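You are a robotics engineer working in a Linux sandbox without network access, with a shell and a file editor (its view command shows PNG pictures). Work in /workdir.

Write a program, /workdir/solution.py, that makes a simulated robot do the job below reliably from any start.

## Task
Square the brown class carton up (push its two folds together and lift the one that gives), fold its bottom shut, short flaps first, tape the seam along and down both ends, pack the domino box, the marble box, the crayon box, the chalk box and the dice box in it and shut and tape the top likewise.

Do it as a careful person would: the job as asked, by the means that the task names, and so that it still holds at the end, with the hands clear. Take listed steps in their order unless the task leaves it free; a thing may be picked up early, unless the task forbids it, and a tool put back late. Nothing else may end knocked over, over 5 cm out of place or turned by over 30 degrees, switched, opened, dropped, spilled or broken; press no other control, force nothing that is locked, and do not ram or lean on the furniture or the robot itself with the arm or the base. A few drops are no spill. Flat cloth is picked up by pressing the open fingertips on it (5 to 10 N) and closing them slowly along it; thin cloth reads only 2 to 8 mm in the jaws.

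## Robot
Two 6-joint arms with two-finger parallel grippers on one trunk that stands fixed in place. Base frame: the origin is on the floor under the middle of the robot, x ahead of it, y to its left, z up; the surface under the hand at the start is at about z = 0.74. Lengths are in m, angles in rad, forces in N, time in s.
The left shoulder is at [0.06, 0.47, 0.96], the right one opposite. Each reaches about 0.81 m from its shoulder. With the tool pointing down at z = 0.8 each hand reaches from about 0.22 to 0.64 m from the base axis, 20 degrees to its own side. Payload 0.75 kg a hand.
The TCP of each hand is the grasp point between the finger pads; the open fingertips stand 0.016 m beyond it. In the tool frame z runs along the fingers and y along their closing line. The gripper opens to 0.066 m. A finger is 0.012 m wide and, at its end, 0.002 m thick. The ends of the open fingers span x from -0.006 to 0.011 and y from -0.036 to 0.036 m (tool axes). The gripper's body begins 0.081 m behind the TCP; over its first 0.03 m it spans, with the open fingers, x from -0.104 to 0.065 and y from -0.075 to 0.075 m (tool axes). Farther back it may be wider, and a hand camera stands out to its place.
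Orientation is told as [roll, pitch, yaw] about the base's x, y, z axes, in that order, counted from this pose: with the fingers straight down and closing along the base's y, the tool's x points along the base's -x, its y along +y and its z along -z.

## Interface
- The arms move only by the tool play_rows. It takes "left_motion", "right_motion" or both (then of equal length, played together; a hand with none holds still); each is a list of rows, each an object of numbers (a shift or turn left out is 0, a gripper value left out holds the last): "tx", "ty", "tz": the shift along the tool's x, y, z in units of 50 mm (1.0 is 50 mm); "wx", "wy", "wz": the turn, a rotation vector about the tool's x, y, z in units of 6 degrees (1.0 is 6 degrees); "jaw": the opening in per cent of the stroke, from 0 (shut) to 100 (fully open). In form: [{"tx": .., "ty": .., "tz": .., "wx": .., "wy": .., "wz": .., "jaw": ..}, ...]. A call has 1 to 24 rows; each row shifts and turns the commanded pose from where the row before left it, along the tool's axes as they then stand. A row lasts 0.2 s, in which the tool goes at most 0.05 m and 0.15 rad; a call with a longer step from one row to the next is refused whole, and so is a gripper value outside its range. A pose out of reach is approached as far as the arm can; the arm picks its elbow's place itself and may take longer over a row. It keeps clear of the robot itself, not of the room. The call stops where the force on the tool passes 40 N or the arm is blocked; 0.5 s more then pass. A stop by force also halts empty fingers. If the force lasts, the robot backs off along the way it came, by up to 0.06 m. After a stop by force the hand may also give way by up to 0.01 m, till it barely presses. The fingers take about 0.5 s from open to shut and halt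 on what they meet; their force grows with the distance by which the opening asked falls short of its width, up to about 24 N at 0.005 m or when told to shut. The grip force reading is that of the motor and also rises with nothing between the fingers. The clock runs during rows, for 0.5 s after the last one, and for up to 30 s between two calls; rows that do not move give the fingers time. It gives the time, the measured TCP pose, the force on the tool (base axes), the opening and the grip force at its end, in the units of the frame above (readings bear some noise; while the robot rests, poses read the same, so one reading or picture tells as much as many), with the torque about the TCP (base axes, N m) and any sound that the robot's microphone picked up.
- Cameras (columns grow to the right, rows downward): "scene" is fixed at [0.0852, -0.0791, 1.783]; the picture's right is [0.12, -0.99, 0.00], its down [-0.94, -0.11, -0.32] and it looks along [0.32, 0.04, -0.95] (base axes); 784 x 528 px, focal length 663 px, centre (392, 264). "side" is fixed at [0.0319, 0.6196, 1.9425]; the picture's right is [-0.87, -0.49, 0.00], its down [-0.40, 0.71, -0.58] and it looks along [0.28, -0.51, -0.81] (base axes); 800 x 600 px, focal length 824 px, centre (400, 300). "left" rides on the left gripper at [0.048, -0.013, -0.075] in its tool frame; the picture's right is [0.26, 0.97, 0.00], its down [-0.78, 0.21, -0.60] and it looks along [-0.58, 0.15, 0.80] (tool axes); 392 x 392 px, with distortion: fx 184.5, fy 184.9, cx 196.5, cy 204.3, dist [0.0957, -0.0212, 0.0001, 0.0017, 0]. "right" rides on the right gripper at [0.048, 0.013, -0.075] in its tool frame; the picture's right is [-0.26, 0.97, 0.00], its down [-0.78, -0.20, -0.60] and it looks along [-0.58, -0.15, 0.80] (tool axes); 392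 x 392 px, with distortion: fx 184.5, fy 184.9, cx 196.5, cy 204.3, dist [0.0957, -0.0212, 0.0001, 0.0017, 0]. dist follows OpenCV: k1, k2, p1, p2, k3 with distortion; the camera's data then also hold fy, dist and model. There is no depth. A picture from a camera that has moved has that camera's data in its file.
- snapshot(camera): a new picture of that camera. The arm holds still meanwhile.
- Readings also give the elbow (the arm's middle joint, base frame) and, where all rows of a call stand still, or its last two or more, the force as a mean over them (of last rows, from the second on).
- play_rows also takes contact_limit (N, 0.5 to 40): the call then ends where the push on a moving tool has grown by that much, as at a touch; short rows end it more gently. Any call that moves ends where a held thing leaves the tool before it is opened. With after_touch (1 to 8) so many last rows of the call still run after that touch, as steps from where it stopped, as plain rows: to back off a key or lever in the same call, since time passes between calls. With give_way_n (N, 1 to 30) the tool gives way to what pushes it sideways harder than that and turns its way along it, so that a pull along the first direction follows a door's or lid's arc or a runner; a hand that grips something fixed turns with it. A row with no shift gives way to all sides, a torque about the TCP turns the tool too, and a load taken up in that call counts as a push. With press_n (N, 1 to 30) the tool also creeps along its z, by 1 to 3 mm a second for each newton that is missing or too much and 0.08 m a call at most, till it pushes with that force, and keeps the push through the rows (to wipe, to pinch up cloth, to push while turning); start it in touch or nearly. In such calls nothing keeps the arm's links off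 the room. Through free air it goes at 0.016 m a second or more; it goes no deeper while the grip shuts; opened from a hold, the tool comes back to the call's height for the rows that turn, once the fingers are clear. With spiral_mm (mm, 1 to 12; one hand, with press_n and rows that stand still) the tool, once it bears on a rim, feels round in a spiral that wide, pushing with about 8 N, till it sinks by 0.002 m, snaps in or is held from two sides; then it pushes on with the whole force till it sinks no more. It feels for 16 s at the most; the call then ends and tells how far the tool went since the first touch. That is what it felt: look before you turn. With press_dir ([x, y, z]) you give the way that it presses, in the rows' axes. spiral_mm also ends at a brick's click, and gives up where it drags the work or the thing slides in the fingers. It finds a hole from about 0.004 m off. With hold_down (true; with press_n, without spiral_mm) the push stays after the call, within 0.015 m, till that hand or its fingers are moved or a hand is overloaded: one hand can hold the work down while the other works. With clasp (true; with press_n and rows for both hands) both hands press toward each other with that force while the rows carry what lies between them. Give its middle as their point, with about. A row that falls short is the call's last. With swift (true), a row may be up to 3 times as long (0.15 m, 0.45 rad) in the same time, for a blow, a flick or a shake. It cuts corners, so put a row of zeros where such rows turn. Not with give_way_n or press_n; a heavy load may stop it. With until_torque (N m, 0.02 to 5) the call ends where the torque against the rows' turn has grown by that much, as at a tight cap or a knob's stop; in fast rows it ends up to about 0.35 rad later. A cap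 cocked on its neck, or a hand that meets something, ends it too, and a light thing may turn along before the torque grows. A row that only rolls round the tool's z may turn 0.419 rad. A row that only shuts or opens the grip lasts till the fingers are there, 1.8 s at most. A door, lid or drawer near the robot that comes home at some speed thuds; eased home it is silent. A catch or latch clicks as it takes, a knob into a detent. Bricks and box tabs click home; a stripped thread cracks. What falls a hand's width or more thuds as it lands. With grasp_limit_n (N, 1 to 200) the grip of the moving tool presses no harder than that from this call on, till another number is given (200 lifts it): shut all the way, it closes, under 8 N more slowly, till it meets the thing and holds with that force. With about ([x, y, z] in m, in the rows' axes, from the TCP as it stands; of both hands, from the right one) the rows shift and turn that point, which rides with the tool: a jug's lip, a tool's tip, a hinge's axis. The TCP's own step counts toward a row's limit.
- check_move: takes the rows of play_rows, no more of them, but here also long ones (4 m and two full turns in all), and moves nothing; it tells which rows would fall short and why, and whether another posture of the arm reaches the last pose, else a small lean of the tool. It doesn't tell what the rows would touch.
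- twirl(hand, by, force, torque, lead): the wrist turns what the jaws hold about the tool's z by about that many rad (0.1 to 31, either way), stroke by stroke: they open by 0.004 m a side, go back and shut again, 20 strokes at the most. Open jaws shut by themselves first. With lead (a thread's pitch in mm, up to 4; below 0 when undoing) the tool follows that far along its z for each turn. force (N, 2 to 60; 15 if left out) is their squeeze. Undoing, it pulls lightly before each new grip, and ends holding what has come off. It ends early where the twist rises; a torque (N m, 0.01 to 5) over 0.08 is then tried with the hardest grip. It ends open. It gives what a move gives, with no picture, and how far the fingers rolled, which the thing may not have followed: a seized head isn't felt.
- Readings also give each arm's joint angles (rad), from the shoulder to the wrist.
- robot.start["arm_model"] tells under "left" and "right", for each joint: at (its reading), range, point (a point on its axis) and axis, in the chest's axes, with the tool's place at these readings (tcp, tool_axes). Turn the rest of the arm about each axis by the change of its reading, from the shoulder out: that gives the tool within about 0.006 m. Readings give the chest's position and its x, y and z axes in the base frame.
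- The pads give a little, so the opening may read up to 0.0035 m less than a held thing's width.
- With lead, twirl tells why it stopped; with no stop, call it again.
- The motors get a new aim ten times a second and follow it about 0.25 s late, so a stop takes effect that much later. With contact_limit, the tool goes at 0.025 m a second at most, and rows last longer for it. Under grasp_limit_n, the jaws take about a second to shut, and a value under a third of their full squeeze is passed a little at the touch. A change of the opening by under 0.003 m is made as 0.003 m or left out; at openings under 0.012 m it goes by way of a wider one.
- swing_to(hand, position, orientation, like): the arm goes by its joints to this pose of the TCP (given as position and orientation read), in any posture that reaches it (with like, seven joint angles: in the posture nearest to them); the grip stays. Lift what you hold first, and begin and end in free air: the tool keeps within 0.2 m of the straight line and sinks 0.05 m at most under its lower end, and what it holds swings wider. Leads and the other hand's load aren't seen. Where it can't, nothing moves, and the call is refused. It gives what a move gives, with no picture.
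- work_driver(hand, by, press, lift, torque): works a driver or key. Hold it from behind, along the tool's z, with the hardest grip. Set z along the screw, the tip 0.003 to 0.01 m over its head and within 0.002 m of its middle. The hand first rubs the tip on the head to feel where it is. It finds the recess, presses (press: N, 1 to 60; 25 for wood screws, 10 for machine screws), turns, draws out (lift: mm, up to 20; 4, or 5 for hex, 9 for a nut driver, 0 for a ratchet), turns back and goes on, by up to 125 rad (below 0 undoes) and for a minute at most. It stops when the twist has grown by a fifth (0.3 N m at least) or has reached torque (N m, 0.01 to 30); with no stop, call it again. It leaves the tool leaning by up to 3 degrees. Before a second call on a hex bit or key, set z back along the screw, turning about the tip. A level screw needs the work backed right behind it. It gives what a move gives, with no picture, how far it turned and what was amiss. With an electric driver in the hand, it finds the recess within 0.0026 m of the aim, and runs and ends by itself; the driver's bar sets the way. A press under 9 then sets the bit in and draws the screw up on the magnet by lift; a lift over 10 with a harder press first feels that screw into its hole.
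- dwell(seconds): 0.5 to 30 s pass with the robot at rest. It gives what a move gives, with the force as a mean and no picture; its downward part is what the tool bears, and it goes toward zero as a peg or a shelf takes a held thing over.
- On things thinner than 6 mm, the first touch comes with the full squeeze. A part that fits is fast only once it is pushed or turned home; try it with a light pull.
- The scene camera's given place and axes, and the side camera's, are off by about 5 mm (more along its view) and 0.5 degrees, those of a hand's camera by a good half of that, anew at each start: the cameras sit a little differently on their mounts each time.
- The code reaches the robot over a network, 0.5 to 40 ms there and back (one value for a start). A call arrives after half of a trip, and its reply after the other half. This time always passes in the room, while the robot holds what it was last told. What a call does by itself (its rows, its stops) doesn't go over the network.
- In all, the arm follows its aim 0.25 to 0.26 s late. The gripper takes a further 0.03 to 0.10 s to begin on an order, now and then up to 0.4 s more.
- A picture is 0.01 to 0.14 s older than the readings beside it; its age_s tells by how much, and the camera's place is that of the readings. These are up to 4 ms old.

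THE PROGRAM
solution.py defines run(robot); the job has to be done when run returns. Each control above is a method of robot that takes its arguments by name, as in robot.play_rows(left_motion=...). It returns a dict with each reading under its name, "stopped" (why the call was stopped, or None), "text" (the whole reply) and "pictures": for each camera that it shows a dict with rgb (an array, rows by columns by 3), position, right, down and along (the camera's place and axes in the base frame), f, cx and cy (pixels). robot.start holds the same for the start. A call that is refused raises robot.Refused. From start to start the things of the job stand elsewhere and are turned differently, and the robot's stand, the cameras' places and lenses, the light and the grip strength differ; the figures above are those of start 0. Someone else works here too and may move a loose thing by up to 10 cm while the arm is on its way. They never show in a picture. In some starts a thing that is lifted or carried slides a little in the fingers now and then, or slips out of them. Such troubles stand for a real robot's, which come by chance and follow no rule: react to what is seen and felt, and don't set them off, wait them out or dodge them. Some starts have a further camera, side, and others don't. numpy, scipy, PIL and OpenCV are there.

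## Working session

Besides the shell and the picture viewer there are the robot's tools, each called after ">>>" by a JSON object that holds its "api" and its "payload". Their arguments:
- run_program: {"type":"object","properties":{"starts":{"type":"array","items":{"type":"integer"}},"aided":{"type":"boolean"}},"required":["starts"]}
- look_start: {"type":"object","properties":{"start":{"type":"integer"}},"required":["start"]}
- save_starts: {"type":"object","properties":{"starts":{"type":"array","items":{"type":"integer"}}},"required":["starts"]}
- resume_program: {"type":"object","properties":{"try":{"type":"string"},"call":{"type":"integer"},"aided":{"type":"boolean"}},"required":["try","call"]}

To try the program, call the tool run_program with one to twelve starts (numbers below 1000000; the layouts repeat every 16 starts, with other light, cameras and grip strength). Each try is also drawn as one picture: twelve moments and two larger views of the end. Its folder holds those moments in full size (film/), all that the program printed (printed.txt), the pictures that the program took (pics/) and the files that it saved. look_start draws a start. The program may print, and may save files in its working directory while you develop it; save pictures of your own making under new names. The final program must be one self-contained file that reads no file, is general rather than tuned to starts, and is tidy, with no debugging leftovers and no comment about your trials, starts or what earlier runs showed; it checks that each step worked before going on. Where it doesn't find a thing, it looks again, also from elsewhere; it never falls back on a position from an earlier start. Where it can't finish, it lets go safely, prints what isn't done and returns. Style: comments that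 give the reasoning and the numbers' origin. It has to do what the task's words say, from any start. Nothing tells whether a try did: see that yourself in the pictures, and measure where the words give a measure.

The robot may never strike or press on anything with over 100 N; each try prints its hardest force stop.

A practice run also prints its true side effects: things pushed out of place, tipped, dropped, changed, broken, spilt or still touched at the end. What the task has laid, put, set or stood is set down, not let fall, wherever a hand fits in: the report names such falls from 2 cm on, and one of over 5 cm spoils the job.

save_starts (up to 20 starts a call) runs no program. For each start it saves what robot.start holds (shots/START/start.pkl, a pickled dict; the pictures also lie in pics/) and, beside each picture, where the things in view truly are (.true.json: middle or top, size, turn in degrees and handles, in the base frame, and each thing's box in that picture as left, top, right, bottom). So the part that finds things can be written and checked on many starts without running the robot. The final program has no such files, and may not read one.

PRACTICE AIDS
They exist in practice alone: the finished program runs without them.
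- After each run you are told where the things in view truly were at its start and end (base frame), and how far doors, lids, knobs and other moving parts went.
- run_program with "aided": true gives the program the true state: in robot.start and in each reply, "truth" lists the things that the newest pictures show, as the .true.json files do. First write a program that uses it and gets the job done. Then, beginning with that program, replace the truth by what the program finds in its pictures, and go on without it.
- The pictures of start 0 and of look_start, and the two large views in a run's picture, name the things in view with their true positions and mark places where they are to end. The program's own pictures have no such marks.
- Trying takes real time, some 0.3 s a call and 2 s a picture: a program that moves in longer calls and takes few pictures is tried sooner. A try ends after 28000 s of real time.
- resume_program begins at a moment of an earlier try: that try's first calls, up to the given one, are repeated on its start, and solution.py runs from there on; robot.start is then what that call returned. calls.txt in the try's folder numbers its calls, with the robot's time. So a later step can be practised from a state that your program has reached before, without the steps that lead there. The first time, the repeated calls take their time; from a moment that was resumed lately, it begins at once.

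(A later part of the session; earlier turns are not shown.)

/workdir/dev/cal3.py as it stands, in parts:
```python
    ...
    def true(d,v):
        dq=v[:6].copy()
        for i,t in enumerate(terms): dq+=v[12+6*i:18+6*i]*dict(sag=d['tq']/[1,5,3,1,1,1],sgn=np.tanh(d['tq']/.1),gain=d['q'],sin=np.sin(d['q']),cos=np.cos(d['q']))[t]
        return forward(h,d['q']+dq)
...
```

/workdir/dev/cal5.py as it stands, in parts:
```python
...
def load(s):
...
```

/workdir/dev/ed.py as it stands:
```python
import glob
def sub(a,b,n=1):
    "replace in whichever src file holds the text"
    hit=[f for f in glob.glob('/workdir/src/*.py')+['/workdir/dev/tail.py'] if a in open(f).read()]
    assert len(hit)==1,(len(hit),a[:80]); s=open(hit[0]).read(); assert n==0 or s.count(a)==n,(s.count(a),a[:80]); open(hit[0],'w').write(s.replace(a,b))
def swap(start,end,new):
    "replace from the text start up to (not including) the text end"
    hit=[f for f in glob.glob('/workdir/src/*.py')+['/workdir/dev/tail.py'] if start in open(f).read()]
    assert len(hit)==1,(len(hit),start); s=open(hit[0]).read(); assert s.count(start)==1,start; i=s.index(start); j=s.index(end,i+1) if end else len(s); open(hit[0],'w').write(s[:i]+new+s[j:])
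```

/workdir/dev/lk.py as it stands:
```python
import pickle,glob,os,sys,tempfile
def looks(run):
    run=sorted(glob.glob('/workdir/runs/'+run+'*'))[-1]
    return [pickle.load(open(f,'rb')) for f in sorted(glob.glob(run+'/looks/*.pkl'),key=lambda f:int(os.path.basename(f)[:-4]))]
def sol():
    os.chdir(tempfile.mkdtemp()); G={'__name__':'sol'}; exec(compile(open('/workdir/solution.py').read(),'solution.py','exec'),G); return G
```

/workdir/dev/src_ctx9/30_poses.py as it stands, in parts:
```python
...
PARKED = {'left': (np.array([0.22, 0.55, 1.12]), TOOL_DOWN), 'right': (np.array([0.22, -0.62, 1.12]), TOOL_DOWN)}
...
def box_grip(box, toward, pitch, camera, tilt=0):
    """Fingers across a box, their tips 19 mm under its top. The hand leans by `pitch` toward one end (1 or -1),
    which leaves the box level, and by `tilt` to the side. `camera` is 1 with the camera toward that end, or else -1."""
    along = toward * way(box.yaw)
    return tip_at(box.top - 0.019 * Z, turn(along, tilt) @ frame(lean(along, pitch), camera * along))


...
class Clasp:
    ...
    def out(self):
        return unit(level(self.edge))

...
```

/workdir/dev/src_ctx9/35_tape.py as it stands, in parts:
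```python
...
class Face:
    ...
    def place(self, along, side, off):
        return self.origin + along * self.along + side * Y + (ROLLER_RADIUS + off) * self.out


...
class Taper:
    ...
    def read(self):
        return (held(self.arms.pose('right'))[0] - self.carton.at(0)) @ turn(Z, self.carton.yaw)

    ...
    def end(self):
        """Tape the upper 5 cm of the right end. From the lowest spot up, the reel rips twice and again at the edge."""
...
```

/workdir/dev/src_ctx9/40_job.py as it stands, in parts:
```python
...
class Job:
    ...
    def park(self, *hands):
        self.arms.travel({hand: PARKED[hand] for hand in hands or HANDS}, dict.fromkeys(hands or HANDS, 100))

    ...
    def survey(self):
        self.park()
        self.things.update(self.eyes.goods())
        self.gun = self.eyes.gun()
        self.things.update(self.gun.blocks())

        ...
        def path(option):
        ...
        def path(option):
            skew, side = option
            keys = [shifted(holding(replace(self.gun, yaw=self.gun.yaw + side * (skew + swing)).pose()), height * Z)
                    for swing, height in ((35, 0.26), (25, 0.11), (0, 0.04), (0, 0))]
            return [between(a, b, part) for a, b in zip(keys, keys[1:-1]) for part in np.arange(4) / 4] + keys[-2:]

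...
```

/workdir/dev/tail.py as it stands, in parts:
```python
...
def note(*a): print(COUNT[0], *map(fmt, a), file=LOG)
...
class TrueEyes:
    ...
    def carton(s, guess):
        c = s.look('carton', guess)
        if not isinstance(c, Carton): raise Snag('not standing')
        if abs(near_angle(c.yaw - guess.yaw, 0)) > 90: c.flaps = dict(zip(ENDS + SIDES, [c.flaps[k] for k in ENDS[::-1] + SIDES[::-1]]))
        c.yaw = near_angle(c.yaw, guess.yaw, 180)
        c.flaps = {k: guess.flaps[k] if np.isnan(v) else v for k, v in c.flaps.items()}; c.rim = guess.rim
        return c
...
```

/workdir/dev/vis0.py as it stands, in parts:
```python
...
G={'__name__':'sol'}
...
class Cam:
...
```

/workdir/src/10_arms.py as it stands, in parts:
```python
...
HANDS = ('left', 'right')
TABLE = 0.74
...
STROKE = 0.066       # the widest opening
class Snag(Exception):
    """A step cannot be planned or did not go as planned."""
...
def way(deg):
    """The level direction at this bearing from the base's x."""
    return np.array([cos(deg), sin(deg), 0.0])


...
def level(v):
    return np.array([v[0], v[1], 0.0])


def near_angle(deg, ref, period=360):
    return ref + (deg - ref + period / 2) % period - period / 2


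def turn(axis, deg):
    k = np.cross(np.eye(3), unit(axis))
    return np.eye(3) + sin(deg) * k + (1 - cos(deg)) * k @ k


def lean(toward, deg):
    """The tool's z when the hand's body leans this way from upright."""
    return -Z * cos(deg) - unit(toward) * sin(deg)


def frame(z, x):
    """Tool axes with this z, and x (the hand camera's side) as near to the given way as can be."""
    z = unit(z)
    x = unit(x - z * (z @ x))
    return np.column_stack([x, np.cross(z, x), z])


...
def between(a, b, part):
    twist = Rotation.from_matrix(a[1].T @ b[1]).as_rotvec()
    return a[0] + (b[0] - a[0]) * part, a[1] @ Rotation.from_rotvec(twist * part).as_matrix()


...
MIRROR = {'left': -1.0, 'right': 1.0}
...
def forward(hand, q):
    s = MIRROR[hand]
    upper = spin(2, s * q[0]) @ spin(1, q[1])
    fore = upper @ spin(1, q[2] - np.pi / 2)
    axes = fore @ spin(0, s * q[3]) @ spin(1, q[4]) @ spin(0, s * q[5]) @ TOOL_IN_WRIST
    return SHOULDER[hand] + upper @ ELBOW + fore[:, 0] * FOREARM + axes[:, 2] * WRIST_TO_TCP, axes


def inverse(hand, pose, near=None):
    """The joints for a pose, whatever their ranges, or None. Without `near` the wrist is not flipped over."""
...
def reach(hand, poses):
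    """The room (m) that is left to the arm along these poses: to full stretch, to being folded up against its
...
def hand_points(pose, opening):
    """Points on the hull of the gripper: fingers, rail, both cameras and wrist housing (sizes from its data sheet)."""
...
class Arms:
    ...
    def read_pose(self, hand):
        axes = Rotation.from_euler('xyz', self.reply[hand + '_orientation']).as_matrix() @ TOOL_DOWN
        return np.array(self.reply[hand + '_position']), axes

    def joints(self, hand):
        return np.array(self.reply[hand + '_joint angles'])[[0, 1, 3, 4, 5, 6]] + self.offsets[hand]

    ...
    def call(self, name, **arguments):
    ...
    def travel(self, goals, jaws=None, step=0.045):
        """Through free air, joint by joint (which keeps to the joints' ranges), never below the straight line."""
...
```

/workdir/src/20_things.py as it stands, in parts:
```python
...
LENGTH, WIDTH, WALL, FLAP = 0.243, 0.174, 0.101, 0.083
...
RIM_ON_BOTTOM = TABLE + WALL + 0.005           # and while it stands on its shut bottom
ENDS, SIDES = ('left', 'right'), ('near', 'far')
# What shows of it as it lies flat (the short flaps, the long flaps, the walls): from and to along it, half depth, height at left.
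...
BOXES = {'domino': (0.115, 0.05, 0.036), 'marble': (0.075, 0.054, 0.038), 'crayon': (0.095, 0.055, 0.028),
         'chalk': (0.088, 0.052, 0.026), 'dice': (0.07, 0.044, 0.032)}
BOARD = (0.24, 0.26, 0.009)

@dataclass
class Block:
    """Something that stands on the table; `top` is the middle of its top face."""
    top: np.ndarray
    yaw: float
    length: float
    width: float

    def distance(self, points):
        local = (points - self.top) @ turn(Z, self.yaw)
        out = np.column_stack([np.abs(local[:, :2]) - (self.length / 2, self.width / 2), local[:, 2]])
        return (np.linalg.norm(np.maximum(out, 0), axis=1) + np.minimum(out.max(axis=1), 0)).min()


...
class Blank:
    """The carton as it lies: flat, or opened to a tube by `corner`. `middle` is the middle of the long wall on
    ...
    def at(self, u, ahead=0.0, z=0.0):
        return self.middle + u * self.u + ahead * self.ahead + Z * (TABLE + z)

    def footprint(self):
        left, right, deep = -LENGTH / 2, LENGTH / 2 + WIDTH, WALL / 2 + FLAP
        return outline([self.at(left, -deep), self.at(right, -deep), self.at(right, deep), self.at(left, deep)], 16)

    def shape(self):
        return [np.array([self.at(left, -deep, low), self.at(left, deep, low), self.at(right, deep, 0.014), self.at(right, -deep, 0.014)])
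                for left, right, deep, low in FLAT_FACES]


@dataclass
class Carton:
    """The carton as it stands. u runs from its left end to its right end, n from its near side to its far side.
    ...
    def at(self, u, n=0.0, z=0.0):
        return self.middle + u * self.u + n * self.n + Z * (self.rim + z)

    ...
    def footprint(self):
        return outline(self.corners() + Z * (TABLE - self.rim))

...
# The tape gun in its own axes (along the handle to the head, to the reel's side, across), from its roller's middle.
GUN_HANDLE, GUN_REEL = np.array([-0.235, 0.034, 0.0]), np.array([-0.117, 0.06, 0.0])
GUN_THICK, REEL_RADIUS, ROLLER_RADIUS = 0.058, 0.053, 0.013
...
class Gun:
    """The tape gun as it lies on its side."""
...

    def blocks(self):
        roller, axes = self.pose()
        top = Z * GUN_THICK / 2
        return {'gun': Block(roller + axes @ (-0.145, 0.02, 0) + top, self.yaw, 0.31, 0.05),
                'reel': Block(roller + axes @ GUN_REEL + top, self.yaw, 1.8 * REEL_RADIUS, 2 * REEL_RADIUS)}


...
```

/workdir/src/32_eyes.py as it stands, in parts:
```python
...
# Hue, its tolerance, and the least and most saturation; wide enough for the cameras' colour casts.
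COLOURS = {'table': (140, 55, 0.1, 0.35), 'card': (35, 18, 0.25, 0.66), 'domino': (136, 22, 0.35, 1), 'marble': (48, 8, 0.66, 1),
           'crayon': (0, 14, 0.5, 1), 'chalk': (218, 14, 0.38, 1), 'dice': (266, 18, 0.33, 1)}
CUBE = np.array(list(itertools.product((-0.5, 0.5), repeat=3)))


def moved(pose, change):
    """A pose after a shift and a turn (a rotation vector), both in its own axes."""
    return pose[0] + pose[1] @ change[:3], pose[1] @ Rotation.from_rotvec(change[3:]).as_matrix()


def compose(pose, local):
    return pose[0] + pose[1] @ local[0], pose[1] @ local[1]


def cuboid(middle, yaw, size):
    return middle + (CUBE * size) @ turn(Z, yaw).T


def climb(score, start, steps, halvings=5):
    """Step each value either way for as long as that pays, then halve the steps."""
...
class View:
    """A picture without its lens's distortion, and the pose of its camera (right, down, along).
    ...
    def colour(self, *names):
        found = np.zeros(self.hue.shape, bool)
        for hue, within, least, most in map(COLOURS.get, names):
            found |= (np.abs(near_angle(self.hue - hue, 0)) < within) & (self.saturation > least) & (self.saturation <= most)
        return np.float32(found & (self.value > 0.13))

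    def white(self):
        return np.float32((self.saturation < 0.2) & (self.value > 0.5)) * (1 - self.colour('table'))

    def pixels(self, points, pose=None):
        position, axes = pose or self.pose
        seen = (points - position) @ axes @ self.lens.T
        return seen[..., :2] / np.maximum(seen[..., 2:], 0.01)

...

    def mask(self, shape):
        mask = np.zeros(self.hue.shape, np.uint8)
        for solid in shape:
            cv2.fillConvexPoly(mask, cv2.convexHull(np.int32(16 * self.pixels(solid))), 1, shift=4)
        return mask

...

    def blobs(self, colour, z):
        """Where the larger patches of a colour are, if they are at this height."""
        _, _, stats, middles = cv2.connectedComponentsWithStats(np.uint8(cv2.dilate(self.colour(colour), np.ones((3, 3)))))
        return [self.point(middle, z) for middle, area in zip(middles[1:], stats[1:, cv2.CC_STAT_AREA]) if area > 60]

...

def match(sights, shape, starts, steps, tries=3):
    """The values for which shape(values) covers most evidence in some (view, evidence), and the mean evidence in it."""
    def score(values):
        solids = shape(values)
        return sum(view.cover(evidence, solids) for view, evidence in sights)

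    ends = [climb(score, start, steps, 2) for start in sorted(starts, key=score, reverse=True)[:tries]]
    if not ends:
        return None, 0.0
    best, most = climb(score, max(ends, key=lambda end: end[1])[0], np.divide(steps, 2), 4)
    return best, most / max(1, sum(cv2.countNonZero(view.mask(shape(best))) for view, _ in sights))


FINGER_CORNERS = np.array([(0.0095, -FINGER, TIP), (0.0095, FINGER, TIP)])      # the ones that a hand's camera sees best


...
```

View /workdir/v/m.png

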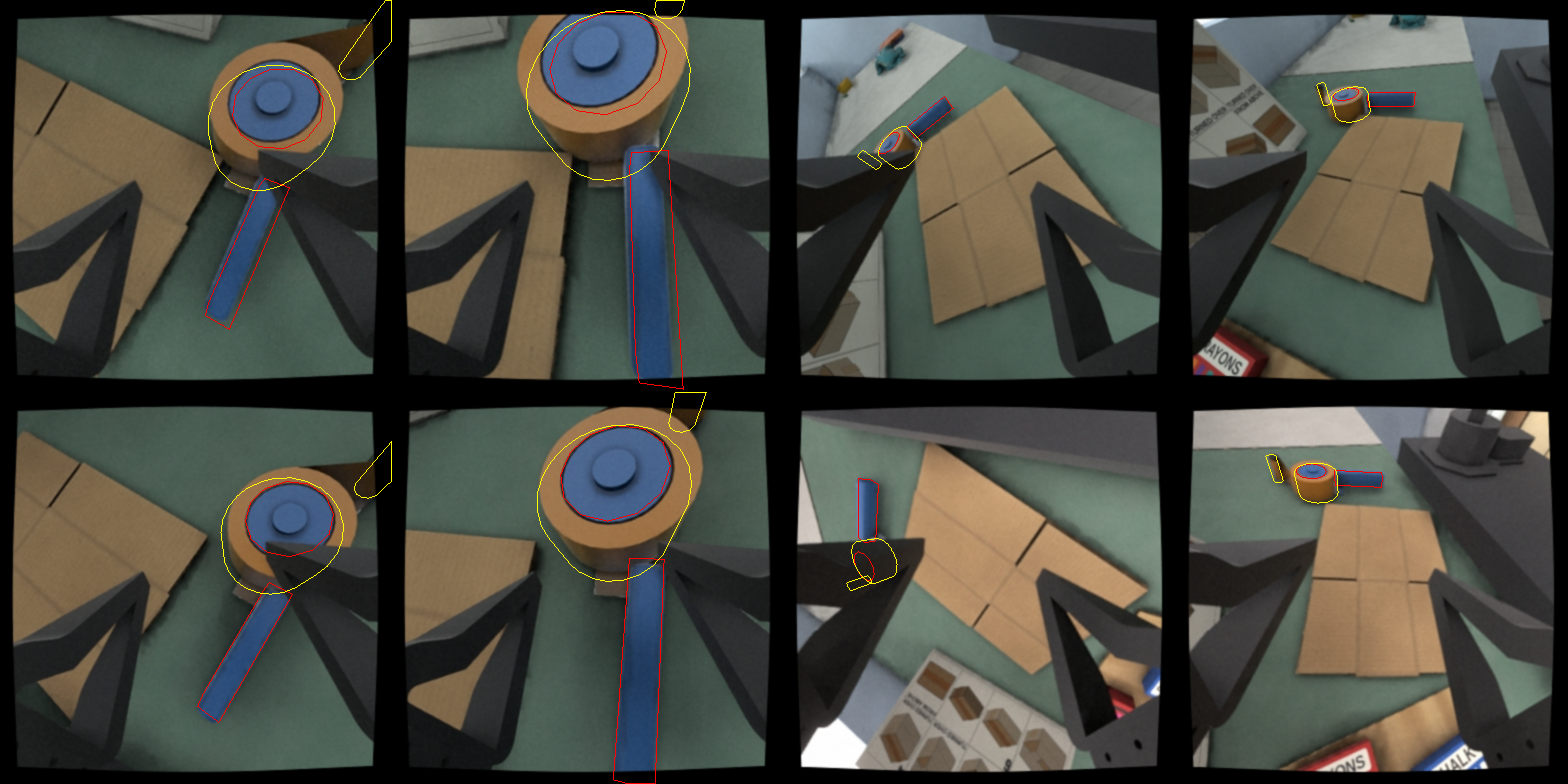

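```bash
cd /workdir && python3 - <<'EOF'
import sys; sys.path.insert(0,'/workdir/dev')
from ed import *
swap('    def mask(self, shape):','    def blobs(self','''    def stencil(self, shape):
        """The shape's outline, filled in: the part of the picture that holds it, its mask there, and its whole area."""
        solids = [np.clip(self.pixels(solid), -300, 1100) for solid in shape]
        low, high = np.int32(np.vstack(solids).min(axis=0)) - 1, np.int32(np.vstack(solids).max(axis=0)) + 2
        mask = np.zeros((high - low)[::-1], np.uint8)
        for solid in solids:
            cv2.fillConvexPoly(mask, cv2.convexHull(np.int32(16 * (solid - low))), 1, shift=4)
        (left, top), (right, bottom) = np.clip([low, high], 0, self.hue.shape[::-1])
        return np.s_[top:bottom, left:right], mask[top - low[1]:, left - low[0]:][:bottom - top, :right - left], cv2.countNonZero(mask)

    def mask(self, shape):
        whole, (window, mask, _) = np.zeros(self.hue.shape, np.float32), self.stencil(shape)
        whole[window] = mask
        return whole

    def cover(self, evidence, shape):
        """The sum of the evidence within the shape's outline, and the area of that."""
        window, mask, area = self.stencil(shape)
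        return np.einsum('ij,ij', evidence[window], mask), area

''')
swap('def match(sights','FINGER_CORNERS = ','''def match(sights, shape, starts, steps, tries=3):
    """The values for which shape(values) covers most evidence in some (view, evidence), and the share of the
    outline that the best of those views bears out."""
    def score(values):
        solids = shape(values)
        return sum(view.cover(evidence, solids)[0] for view, evidence in sights)

    ends = [climb(score, start, steps, 2) for start in sorted(starts, key=score, reverse=True)[:tries]]
    if not ends:
        return None, 0.0
    best, _ = climb(score, max(ends, key=lambda end: end[1])[0], np.divide(steps, 2), 4)
    return best, max(np.divide(*view.cover(evidence, shape(best))) for view, evidence in sights)


''')
sub('''    length: float
    width: float

''','''    length: float
    width: float
    height: float = 0.0

    def shape(self):
        return [cuboid(self.top - Z * self.height / 2, self.yaw, (self.length, self.width, self.height))]

''')
sub("np.array([-0.117, 0.06, 0.0])","np.array([-0.106, 0.058, 0.0])")
sub('''    def blocks(self):''','''    def shape(self):
        """Its blue parts: the handle and the reel's hub."""
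        roller, axes = self.pose()
        hub = roller + axes @ GUN_REEL + Z * 0.027
        return [cuboid(self.handle + 0.005 * axes[:, 0], self.yaw, (0.13, 0.022, 0.028)), hub + 0.037 * CIRCLE]

    def blocks(self):''')
sub('''CUBE = np.array(list(itertools.product((-0.5, 0.5), repeat=3)))
''','')
sub('''def cuboid(middle, yaw, size):
    return middle + (CUBE * size) @ turn(Z, yaw).T


''','')
sub('''def lean(toward, deg):''','''CUBE = np.array(list(itertools.product((-0.5, 0.5), repeat=3)))
CIRCLE = np.array([way(deg) for deg in range(0, 360, 30)])


def cuboid(middle, yaw, size):
    return middle + (CUBE * size) @ turn(Z, yaw).T


def lean(toward, deg):''')
EOF
cat >> src/32_eyes.py <<'EOF'


def viewpoints(hand, target, count, above=0.88):
    """Postures from which the hand's camera sees the target over its fingertips, as unlike each other as can be."""
    sight, eye = frame(np.array([-0.43, -0.15 * MIRROR[hand], 0.8]), X), np.array([0.048, 0.013 * MIRROR[hand], -0.075])
    postures = []
    for tilt, side, roll in itertools.product((10, 25, 40), range(0, 360, 45), range(0, 360, 45)):
        axes = frame(lean(way(side), tilt), way(roll)) @ sight.T
        pose = target - 0.34 * lean(way(side), tilt) - axes @ eye, axes
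        hull = hand_points(pose, STROKE)
        if reach(hand, [pose]) > 0.015 and hull[:, 2].min() > above and hull[:, 0].max() < 0.58 and pose[0][0] > 0.25:
            postures.append(inverse(hand, pose))
    chosen = sorted(postures, key=lambda q: np.abs(q - inverse(hand, PARKED[hand])).max())[:1]
    while len(chosen) < min(count, len(postures)):
        # The nearer a joint is to the shoulder, the more it moves the hand.
        chosen.append(max(postures, key=lambda q: np.linalg.norm((q - chosen) * (2, 2, 2, 1, 1.5, 0.6), axis=1).min()))
    return chosen


class Eyes:
    """Finds the things of the job by laying their outlines over the pictures. What is grey, as the arms are, counts
    neither for nor against a thing, so that it may be partly hidden."""

    def __init__(self, arms):
        self.arms, self.fixed, self.mounts = arms, None, {}

    def view(self, camera='scene'):
        picture = self.arms.call('snapshot', camera=camera)['pictures'][camera]
        given = np.array(picture['position']), frame(np.array(picture['along']), np.array(picture['right']))
        if camera == 'scene':
            return View(picture, self.fixed or given)
        position, axes = self.arms.read_pose(camera)
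        mount = self.mounts.setdefault(camera, ((given[0] - position) @ axes, axes.T @ given[1]))
        return View(picture, compose(self.arms.pose(camera), mount))

    def tour(self, hand, postures):
        """Views from these postures, the nearest first, with the joints as they were."""
        postures, shots = list(postures), []
        while postures:
            postures.sort(key=lambda q: np.abs(q - self.arms.joints(hand)).max())
            self.arms.travel({hand: forward(hand, postures.pop(0))}, {hand: 100})
            shots.append((self.view(hand), self.arms.joints(hand)))
        self.arms.travel({hand: PARKED[hand]})
        return shots

    def search(self, what, find, hand, near, above=0.88):
        """find(views) gives a thing or None. The scene camera is asked first, and then the hand looks from two sides."""
        views = [self.view()]
        found = find(views)
        if found is None and hand:
            found = find(views + [view for view, _ in self.tour(hand, viewpoints(hand, near, 3, above))])
        if found is None:
            raise Snag(f'{what} is not to be seen')
        return found

    def calibrate(self):
        """The joints' readings are off by up to 7 degrees, which puts the tape gun's roller 3 cm from where it is read.
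        The offsets do not change, and eight views of the flat carton from each hand give them to about 0.3 degrees."""
        for _ in range(3):
            blank = self.blank()
            shots = {hand: self.tour(hand, viewpoints(hand, blank.at(WIDTH / 2), 8)) for hand in HANDS}
            if np.linalg.norm(self.blank().footprint() - blank.footprint(), axis=1).max() > 0.008:
                continue        # it has been moved meanwhile
            blank, fixed, offsets, mounts, miss = calibrate(blank, self.view(), shots, self.mounts)
            note('calibrated', blank, miss, *[np.degrees(offsets[hand]) for hand in HANDS], *[mounts[hand][0] * 1000 for hand in HANDS])
            if miss < 1:
                self.fixed, self.mounts = fixed, mounts
                for hand in HANDS:
                    self.arms.offsets[hand] += offsets[hand]
                return
        raise Snag('the cameras and the arms do not agree')

    def blank(self):
        def find(views):
            starts = itertools.product(np.arange(0.28, 0.58, 0.05), np.arange(-0.4, 0.05, 0.05), range(-130, -49, 16))
            values, share = match([(view, view.colour('card') - view.colour('table')) for view in views],
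                                  lambda v: Blank(level(v), v[2]).shape(), starts, (0.02, 0.02, 6))
            note('blank', values, share)
            return Blank(level(values), values[2]) if share > 0.8 else None

        return self.search('the flat carton', find, 'right', np.array([0.42, -0.25, TABLE]))

    @staticmethod
    def gun_in(views, near=None):
        """Its handle and hub are blue as the chalk box is, but it is on the right."""
        height = TABLE + GUN_THICK / 2

        def gun(values):
            return Gun(level(values) + Z * height, values[2])

        spots = [spot for view in views for spot in view.blobs('chalk', height) if 0.15 < spot[0] < 0.8 and -0.95 < spot[1] < -0.3]
        starts = [(*(spot - back * way(yaw))[:2], yaw) for spot in spots for yaw in range(-75, 76, 15) for back in (0, 0.13)]
        values, share = match([(view, view.colour('chalk') - view.colour('table', 'card')) for view in views],
                              lambda v: gun(v).shape(), starts + ([(*near.handle[:2], near.yaw)] if near else []), (0.01, 0.01, 6))
        note('gun', values, share)
        return gun(values) if share > 0.7 else None

    def gun(self):
        return self.search('the tape gun', self.gun_in, 'right', np.array([0.45, -0.56, TABLE]))

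    @staticmethod
    def box_in(views, name, floor, where):
        """The box whose foot is at the height floor(place), at a place that where(place) allows. Its label is white."""
        size = BOXES[name]

        def box(values):
            return Block(level(values) + Z * (floor(level(values)) + size[2]), values[2], *size)

        spots = [spot for view in views for spot in view.blobs(name, TABLE + size[2]) if where(spot)]
        sights = [(view, view.colour(name) + 0.4 * view.white() - view.colour('card') - 0.5 * view.colour('table')) for view in views]
        values, share = match(sights, lambda v: box(v).shape(), [(*spot[:2], yaw) for spot in spots for yaw in range(0, 180, 20)], (0.008, 0.008, 8))
        note('box', name, values, share)
        return box(values) if share > 0.35 else None

    @staticmethod
    def board_in(views, boxes, blank):
        """The board is brown as the carton is, and the boxes stand on it."""
        def board(values):
            return Block(level(values) + Z * (TABLE + BOARD[2]), values[2], *BOARD)

        sights = [(view, (view.colour('card') + view.mask([box.shape()[0] for box in boxes])).clip(0, 1) * (1 - view.mask(blank.shape()))
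                   - view.colour('table')) for view in views]
        middle = np.mean([box.top for box in boxes], axis=0)
        values, share = match(sights, lambda v: board(v).shape(), [(*middle[:2], yaw) for yaw in range(0, 180, 15)], (0.015, 0.015, 6))
        note('board', values, share)
        return board(values) if share > 0.6 else None

    def goods(self, blank):
        def find(views):
            found = {name: self.box_in(views, name, lambda place: TABLE + BOARD[2], lambda place: 0.2 < place[0] < 0.8 and -0.2 < place[1] < 0.7)
                     for name in BOXES}
            found['board'] = all(found.values()) and self.board_in(views, list(found.values()), blank)
            return found if all(found.values()) else None

        return self.search('one of the boxes', find, 'left', np.array([0.48, 0.2, TABLE]))
EOF
cd dev && cat > sur1.py <<'EOF'
from vis0 import *
import time,sys
LOG=[]; G['note']=lambda *a:LOG.append(a)
def given(p): C=Cam(p); return C.p,C.R
for s in sorted(map(int,os.listdir('/workdir/shots'))):
    st=pickle.load(open(f'/workdir/shots/{s}/start.pkl','rb')); p=st['pictures']['scene']; v=View(p,given(p)); t0=time.time()
    T={}
    for f in glob.glob(f'/workdir/shots/{s}/pics/*.true.json'):
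        j=json.load(open(f)); T.update({t['name']:t for t in (j if isinstance(j,list) else j['things'])})
    class E(Eyes):
        def search(s,what,find,*a): return find([v])
    e=E(None); LOG.clear(); b=e.blank(); g=e.gun(); gd=e.goods(b or Blank(level(LOG[0][1]),LOG[0][1][2])); out=[]
    for l in LOG:
        n=l[1] if l[0]=='box' else l[0]; t=T.get(dict(blank='brown class carton',gun='blue tape gun',board='goods board').get(n,n+' box')); val=l[-2]
        if val is None or t is None: out.append('%s %s %.2f'%(n[:3],'-' if val is None else '?',l[-1])); continue
        c=t['handles'][0] if n=='gun' else t['centre']; out.append('%s %d,%d,%d %.2f'%(n[:3],*((val[:2]-c[:2])*1000),near_angle(val[2]-t['yaw'],0,180),l[-1]))
    print(s,' | '.join(out),'%.1fs'%(time.time()-t0))
EOF
python3 sur1.py
```

```text
0 bla 3,0,0 0.60 | gun ? 0.86 | dom 6,1,0 0.21 | mar 5,2,1 0.28 | cra 5,1,-1 0.37 | cha 5,2,-2 0.37 | dic 4,1,1 0.52 0.4s
1 bla 5,3,0 0.89 | gun ? 0.76 | dom 5,0,0 0.09 | mar 1,-4,3 0.21 | cra 5,1,0 0.54 | cha 6,0,0 0.40 | dic 5,0,0 0.44 0.4s
2 bla ? 0.91 | gun ? 0.48 | dom 0,-2,0 0.23 | mar -9,-5,55 0.04 | cra 3,-3,0 0.44 | cha 3,-3,1 0.54 | dic 2,-3,-2 0.48 0.4s
3 bla -4,-5,0 0.87 | gun ? 0.82 | dom -1,-4,1 0.29 | mar 0,-5,1 0.27 | cra -1,-6,0 0.54 | cha -1,-5,0 0.54 | dic 0,-4,1 0.53 0.4s
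4 bla 0,-1,0 0.80 | gun 0,1,0 0.49 | dom 5,-2,0 0.20 | mar 4,-5,4 0.03 | cra 4,-2,0 0.54 | cha 5,-1,1 0.45 | dic 3,-2,0 0.49 0.4s
5 bla -14,4,0 0.76 | gun ? 0.76 | dom -15,0,0 0.16 | mar -15,1,0 0.22 | cra -14,1,0 0.53 | cha -14,1,-1 0.42 | dic -14,0,0 0.45 0.4s
6 bla ? 0.74 | gun ? 0.84 | dom -4,-5,0 0.30 | mar -7,-3,-1 0.11 | cra -5,-5,-1 0.49 | cha -4,-6,0 0.56 | dic -5,-6,1 0.54 0.4s
7 bla 4,-4,0 0.72 | gun ? 0.83 | dom 32,-39,-80 0.05 | mar 0,-23,0 0.13 | cra 7,-7,0 0.38 | cha 5,-6,1 0.22 | dic 6,-6,0 0.46 0.4s
8 bla 2,4,0 0.80 | gun ? 0.46 | dom 4,1,1 0.18 | mar 4,3,1 0.26 | cra 5,2,0 0.53 | cha 5,3,-1 0.49 | dic 4,3,-1 0.51 0.4s
9 bla -12,-9,-1 0.95 | gun ? 0.24 | dom -8,-10,1 0.28 | mar -5,-12,0 0.11 | cra -15,-1,0 0.13 | cha -8,-8,1 0.51 | dic -8,-11,-2 0.56 0.4s
10 bla -3,5,0 0.97 | gun ? 0.83 | dom -4,3,0 0.30 | mar -6,2,1 0.12 | cra -3,5,1 0.51 | cha -3,4,0 0.59 | dic -3,5,0 0.57 0.4s
11 bla -7,10,0 0.71 | gun ? 0.83 | dom -8,5,1 0.18 | mar -8,6,1 0.19 | cra -8,7,1 0.53 | cha -7,8,0 0.52 | dic -7,6,-1 0.37 0.4s
12 bla ? 0.86 | gun ? 0.25 | dom -7,-6,-2 0.23 | mar -7,-10,0 0.01 | cra -6,-7,0 0.48 | cha -7,-6,0 0.54 | dic -7,-6,2 0.58 0.4s
13 bla 14,3,0 0.76 | gun ? 0.66 | dom 15,0,1 0.18 | mar 26,-10,-87 0.03 | cra 15,1,0 0.15 | cha 17,2,4 0.16 | dic 2,11,-76 0.11 0.4s
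14 bla -2,0,0 0.81 | gun ? 0.64 | dom 0,8,7 0.15 | mar 0,4,3 0.16 | cra 0,1,2 0.55 | cha 0,1,0 0.54 | dic 0,1,1 0.52 0.4s
15 bla ? 0.82 | gun ? 0.90 | dom -1,7,20 0.05 | mar 11,9,-1 0.22 | cra 8,7,0 0.55 | cha 20,25,-68 0.07 | dic 10,9,1 0.49 0.4s
```

```bash
cd /workdir && python3 - <<'EOF'
import sys; sys.path.insert(0,'/workdir/dev')
from ed import *
sub('''and the share of the
    outline that the best of those views bears out."""''','''and the share of the
    outline that the best of those views speaks for."""''')
sub("max(np.divide(*view.cover(evidence, shape(best))) for view","max(np.divide(*view.cover(evidence >= 1, shape(best))) for view")
sub("return np.einsum('ij,ij', evidence[window], mask), area","return float((evidence[window] * mask).sum()), area")
sub("view.colour(name) + 0.4 * view.white() - view.colour('card') - 0.5 * view.colour('table'))","view.colour(name) + 0.4 * view.white() - 0.6 * view.colour('card', 'table'))")
sub("'table': (140, 55, 0.1, 0.35), 'card': (35, 18, 0.25, 0.66), 'domino': (136, 22, 0.35, 1), 'marble': (48, 8, 0.66, 1)","'table': (140, 55, 0.1, 0.33), 'card': (35, 18, 0.25, 0.62), 'domino': (136, 22, 0.33, 1), 'marble': (48, 9, 0.62, 1)")
EOF
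cd dev; python3 sur1.py; python3 - <<'EOF'
from vis0 import *
ims=[]
for s in (2,7,13,15,4,12):
    st=pickle.load(open(f'/workdir/shots/{s}/start.pkl','rb')); p=st['pictures']['scene']; C=Cam(p); v=View(p,(C.p,C.R)); x,y=v.pixels(np.array([[.5,.18,.76]]))[0].astype(int)
    im=np.pad(np.uint8(v.rgb[...,::-1]*255),((110,110),(110,110),(0,0))); cl=np.zeros_like(v.rgb)
    for n,c in dict(table=(60,80,60),card=(60,110,150),domino=(0,255,0),marble=(0,255,255),crayon=(0,0,255),chalk=(255,100,0),dice=(255,0,200)).items(): cl[v.colour(n)>0]=c
    cl[v.white()>0]=255; cl=np.pad(np.uint8(cl),((110,110),(110,110),(0,0)))
    ims.append(cv2.resize(np.vstack([im[y:y+220,x:x+220],cl[y:y+220,x:x+220]]),None,fx=1.4,fy=1.4,interpolation=0))
cv2.imwrite('../v/m.png',np.hstack(ims))
EOF
```

```text
0 bla 3,0,0 0.60 | gun ? 0.87 | dom 6,1,2 0.25 | mar 5,2,0 0.55 | cra 5,1,0 0.33 | cha 5,2,-2 0.26 | dic 4,1,1 0.38 0.4s
1 bla 5,3,0 0.89 | gun ? 0.81 | dom 5,0,-1 0.12 | mar 4,0,-4 0.46 | cra 5,1,0 0.44 | cha 5,0,-1 0.21 | dic 5,0,0 0.24 0.4s
2 bla ? 0.91 | gun ? 0.48 | dom 0,-3,2 0.34 | mar 2,-5,-4 0.50 | cra 3,-3,-1 0.38 | cha 3,-3,1 0.44 | dic 2,-3,2 0.36 0.4s
3 bla -4,-5,0 0.87 | gun ? 0.84 | dom -1,-4,-1 0.31 | mar 0,-5,0 0.56 | cra -1,-6,0 0.48 | cha -1,-5,1 0.40 | dic 0,-4,1 0.38 0.4s
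4 bla 0,-1,0 0.80 | gun 0,1,0 0.49 | dom 4,-2,1 0.23 | mar 2,-3,-2 0.46 | cra 4,-2,0 0.46 | cha 5,-1,1 0.28 | dic 3,-2,0 0.34 0.3s
5 bla -14,4,0 0.76 | gun ? 0.80 | dom -14,1,0 0.14 | mar -14,1,0 0.49 | cra -14,1,0 0.48 | cha -14,1,-1 0.23 | dic -14,0,0 0.28 0.4s
6 bla ? 0.74 | gun ? 0.86 | dom -3,-5,0 0.34 | mar -5,-6,2 0.48 | cra -5,-5,-1 0.44 | cha -4,-6,0 0.42 | dic -5,-6,1 0.40 0.4s
7 bla 4,-4,0 0.72 | gun ? 0.84 | dom 32,-39,-80 0.05 | mar 7,-5,-1 0.41 | cra 7,-7,0 0.31 | cha 5,-6,1 0.11 | dic 6,-6,0 0.30 0.4s
8 bla 2,4,0 0.80 | gun ? 0.47 | dom 5,2,0 0.24 | mar 3,2,1 0.54 | cra 5,2,0 0.46 | cha 5,3,-1 0.33 | dic 4,3,-1 0.36 0.4s
9 bla -12,-9,-1 0.95 | gun ? 0.25 | dom -8,-12,0 0.27 | mar -7,-12,0 0.44 | cra -16,0,0 0.16 | cha -8,-8,1 0.36 | dic -8,-11,-2 0.39 0.4s
10 bla -3,5,0 0.97 | gun ? 0.87 | dom -4,3,0 0.37 | mar -5,3,-1 0.45 | cra -3,5,1 0.42 | cha -3,4,0 0.44 | dic -4,5,0 0.42 | boa -3,5,0 0.93 0.4s
11 bla -7,10,0 0.72 | gun ? 0.87 | dom -8,6,0 0.25 | mar -8,5,1 0.34 | cra -8,7,1 0.45 | cha -7,8,0 0.38 | dic -7,6,-1 0.21 0.4s
12 bla ? 0.87 | gun ? 0.27 | dom -7,-7,0 0.31 | mar -8,-7,0 0.38 | cra -6,-7,0 0.39 | cha -7,-6,0 0.40 | dic -7,-6,2 0.43 0.4s
13 bla 14,3,0 0.76 | gun ? 0.67 | dom 15,1,0 0.17 | mar 17,-1,-61 0.09 | cra 15,1,-2 0.13 | cha 17,2,4 0.12 | dic 2,11,-74 0.06 0.4s
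14 bla -2,0,0 0.81 | gun ? 0.64 | dom 0,5,3 0.15 | mar 0,1,1 0.32 | cra 0,1,2 0.48 | cha 0,1,0 0.38 | dic 0,1,1 0.39 0.4s
15 bla ? 0.82 | gun ? 0.91 | dom -7,0,30 0.05 | mar 11,8,0 0.48 | cra 9,7,2 0.47 | cha 20,25,-68 0.03 | dic 11,10,1 0.35 0.4s
```

View /workdir/v/m.png

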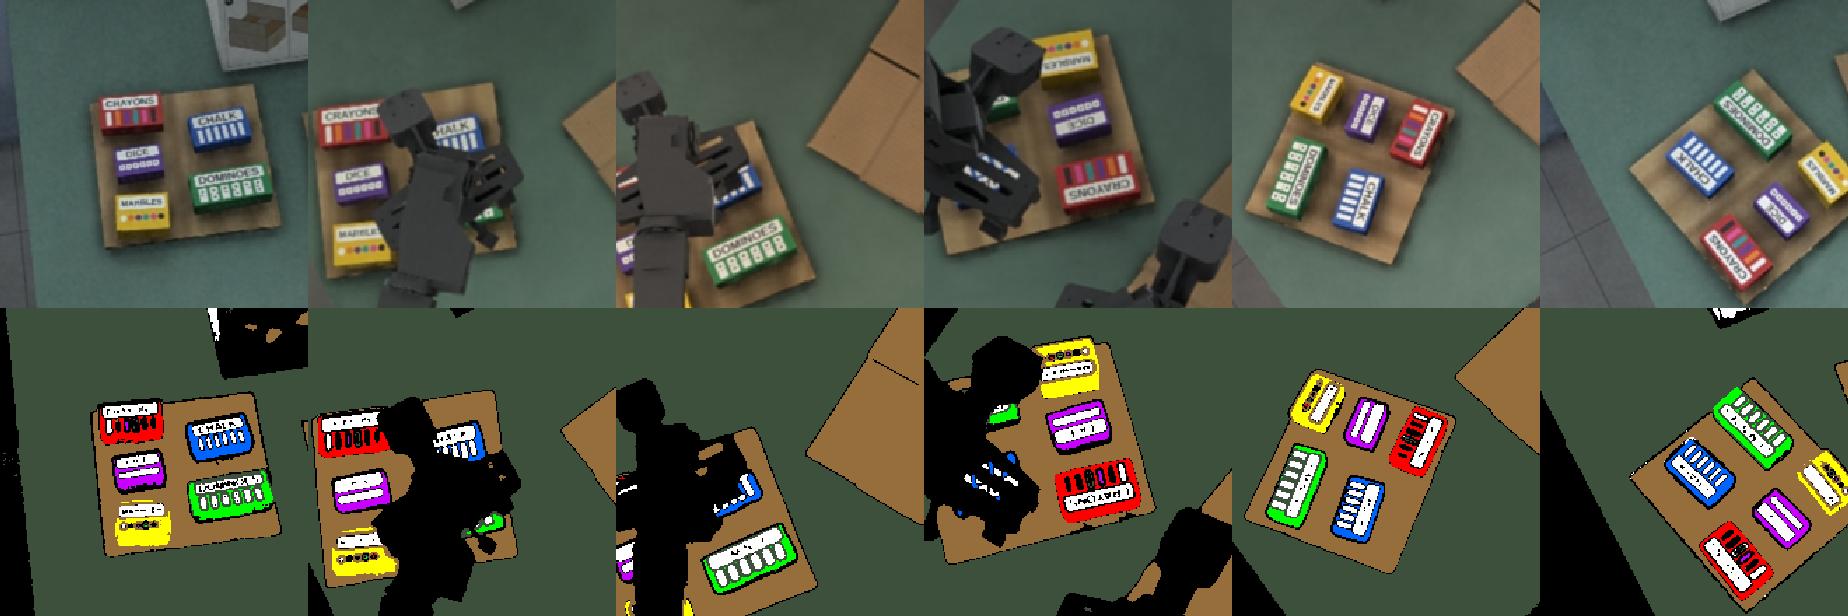

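```bash
cd /workdir && cat dev/clasp1.py | head -30 && python3 - <<'EOF'
import sys; sys.path.insert(0,'/workdir/dev')
from ed import *
sub("return box(values) if share > 0.35 else None","return box(values) if share > 0.1 else None")
sub('''        self.park()
        self.things.update(self.eyes.goods())
''','''        self.park()
        self.eyes.calibrate()
        self.things.update(self.eyes.goods(self.eyes.blank()))
''')
sub('''@dataclass
class Clasp:''','''# Toward which end and which side of the carton each box goes. Boxes of like height lie side by side, so that the
# finger between them clears the first one's edge. There is no room left on the floor for the dice box.
SLOTS = {'domino': (-1, -1), 'marble': (-1, 1), 'crayon': (1, 1), 'chalk': (1, -1), 'dice': (1, 1)}
PACKING_PITCH = 16      # the hand leans away from the carton's end by this, for its camera to pass the short flap


def slot(carton, name):
    """A box in its place in the carton: 12 mm from the end wall, or on the crayon box."""
    (end, side), (length, width, height) = SLOTS[name], BOXES[name]
    u, n, floor = LENGTH / 2 - 0.014 - length / 2, 0.018 + width / 2, FLOOR
    if name == 'dice':
        u, n, floor = 0.052, 0.018 + BOXES['crayon'][1] / 2, FLOOR + BOXES['crayon'][2]
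    return Block(carton.at(end * u, side * n, floor + height - carton.rim), carton.yaw, length, width, height)


def stowing(carton, name):
    """The hand's way from above the flaps to a box's place. Its fingers widen to 0.15 m, so that it can be upright only
    in the middle of the carton: as it sinks and moves out to the wall, it rolls about the box's inner lower edge."""
    (end, side), box = SLOTS[name], slot(carton, name)
    point, axes = box_grip(box, -end, PACKING_PITCH, -1)
    edge, poses = box.top - box.height * Z - side * box.width / 2 * carton.n, []
    for height, tilt, inward in (0.215, 2, 1), (0.11, 4, 0.8), (0.07, 12, 0.4), (0.045, 18, 0.12), (0, 21, 0):
        roll = turn(carton.u, side * tilt * (0.75 if name == 'dice' else 1))
        away = inward * (0.3 * level(carton.middle - box.top) + 0.7 * (carton.middle - box.top) @ carton.n * carton.n)
        poses.append((edge + roll @ (point - edge) + away + Z * max(0, FLOOR + height - edge[2], 0.4 * height), roll @ axes))
    return poses


@dataclass
class Clasp:''')
sub("ENDS, SIDES =","FLOOR = TABLE + 0.009                         # the shut bottom is two layers of card\nENDS, SIDES =")
EOF
cat > dev/pack1.py <<'EOF'
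from vis0 import *
c=Carton(np.array([.39,-.29,0]),0,RIM_ON_BOTTOM)
def gap(P,spread=13):
    q=P-c.at(0); up=np.clip(q[:,2],0,None); ok=q[:,2]<FLAP
    dn=np.where(ok,WIDTH/2-.002+up*np.tan(np.radians(spread))-abs(q[:,1]),1); du=np.where(ok,LENGTH/2-.002-abs(q[:,0]),1)
    return round(dn.min()*1000),round(du.min()*1000)
for n in BOXES:
    ps=stowing(c,n); out=[]
    for a,b in zip(ps,ps[1:]):
        for part in (.5,1):
            p=between(a,b,part); H=hand_points(p,BOXES[n][1]); out.append(gap(H))
    H=hand_points(ps[-1],BOXES[n][1]+.01)
    others=[slot(c,m).distance(H) for m in list(BOXES)[:list(BOXES).index(n)]]
    print(n,out,'open',gap(H),'others',np.round(others,3),'tip z',H[:,2].min().round(3),'reach %.3f'%reach('right',ps),ps[0][0].round(3))
for yaw in (-60,-45,-30,-15,0,15,30):
    print(yaw,*['|'+' '.join('%3d'%(1000*min(reach('right',stowing(Carton(np.array([x,y,0]),yaw,RIM_ON_BOTTOM),n)) for n in BOXES)) for y in(-.22,-.26,-.3,-.34)) for x in(.34,.37,.40,.43,.46)])
EOF
cd dev; python3 pack1.py
```

```text
import sys,json; sys.path.insert(0,'/workdir/dev')
from lk import *
G=sol(); globals().update({k:v for k,v in G.items() if not k.startswith('__')})
LAY=json.load(open('/workdir/dev/layouts.json'))
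def job(s):
    j=object.__new__(Job); L=LAY[str(s)]; j.things=dict(BOUNDS)
    j.things.update({n:Block(np.array([*L[n][:2],0.749+z[2]]),L[n][2],*z[:2]) for n,z in BOXES.items()})
    j.things['board']=Block(np.array([*L['board'][:2],0.749]),L['board'][2],0.24,0.26)
    j.gun=Gun(np.array([*L['gun'][:2],0.769]),L['gun'][2]); j.things.update(j.gun.blocks()); return j
def room(j,hand,c,path):
    ps=[backed(c.pose(path[0],-0.025),0.04)]+[c.pose(b,0.0) for b in path]+[backed(c.pose(path[-1],-0.025),0.04)]
    return min(reach(hand,ps),j.clearance(np.vstack([hand_points(p,STROKE) for p in ps]),['beyond']))
if __name__=='__main__':
  j=job(12)
  for rim in (RIM_ON_FLAPS,RIM_ON_BOTTOM):
    for y in (-0.14,-0.17,-0.2):
      for y0,y1 in ((-42,-132),(-132,-222),(-42,48),(48,138)):
        a,b=Carton(np.array([0.385,y,0]),y0,rim),Carton(np.array([0.385,y,0]),y1,rim)
        path=[a.toward(b,p).pose() for p in np.linspace(0,1,5)]; best=None
        for out in (X,-X,Y,-Y):
            r=[max(((room(j,h,Clasp(out*k,0.005,p,ro,ca),path),p,ro,ca) for p in (60,70) for ro in (0,20,-20,40,-40) for ca in (1,-1))) for h,k in (('left',1),('right',-1))]
            if best is None or min(r)>min(best[0]): best=r,out
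        print('%.2f'%rim,y,y0,y1,fmt(tuple(best[0])),best[1])
domino [(80, 83), (51, 82), (42, 32), (30, 35), (27, 27), (22, 29), (15, 30), (9, 31)] open (9, 31) others [] tip z 0.762 reach 0.111 [ 0.359 -0.289  0.997]
marble [(1000, 1000), (49, 66), (40, 62), (31, 52), (28, 20), (23, 17), (17, 15), (11, 14)] open (11, 14) others [0.] tip z 0.764 reach 0.120 [ 0.345 -0.291  0.999]
crayon [(69, 76), (43, 74), (34, 40), (28, 31), (23, 29), (17, 26), (13, 25), (11, 24)] open (6, 24) others [0.025 0.046] tip z 0.755 reach -0.064 [ 0.428 -0.291  0.989]
chalk [(70, 73), (44, 71), (33, 43), (29, 28), (24, 26), (19, 23), (15, 22), (12, 21)] open (9, 21) others [0.046 0.038 0.003] tip z 0.753 reach 0.103 [ 0.43  -0.289  0.987]
dice [(76, 82), (51, 80), (39, 34), (28, 37), (16, 29), (12, 31), (10, 32), (8, 32)] open (8, 32) others [0.04  0.073 0.012 0.032] tip z 0.788 reach 0.024 [ 0.422 -0.291  0.993]
-60 |  2   3   7   0 | 13  13  13   0 | 24  24  16   2 | 36  34  20   8 | 49  40  27  15
-45 | 15   1 -12 -25 | 16   2 -11 -24 | 20   6  -6 -19 | 26  12   0 -10 | 34  21   9   0
-30 | -8 -22 -36 -47 | -3 -17 -29 -35 |  3  -9 -19 -24 | 12   0  -7 -11 | 22  12   4   1
-15 |-21 -30 -32 -130 |-11 -18 -20 -74 |  0  -6  -8 -39 | 11   5   3 -16 | 25  19  16   0
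0 |-10 -54 -117 -162 |  1 -37 -89 -131 | 13 -25 -69 -107 | 23 -15 -53 -87 | 25  -8 -41 -71
15 |-73 -118 -157 -189 |-64 -103 -138 -168 |-57 -91 -123 -151 |-50 -81 -110 -136 |-44 -72 -98 -123
30 |-126 -159 -16 -197 |-118 -148 -15 -170 |-111 -139 -146 -143 |-105 -13 -123 -117 |-99 -107 -102 -94
```

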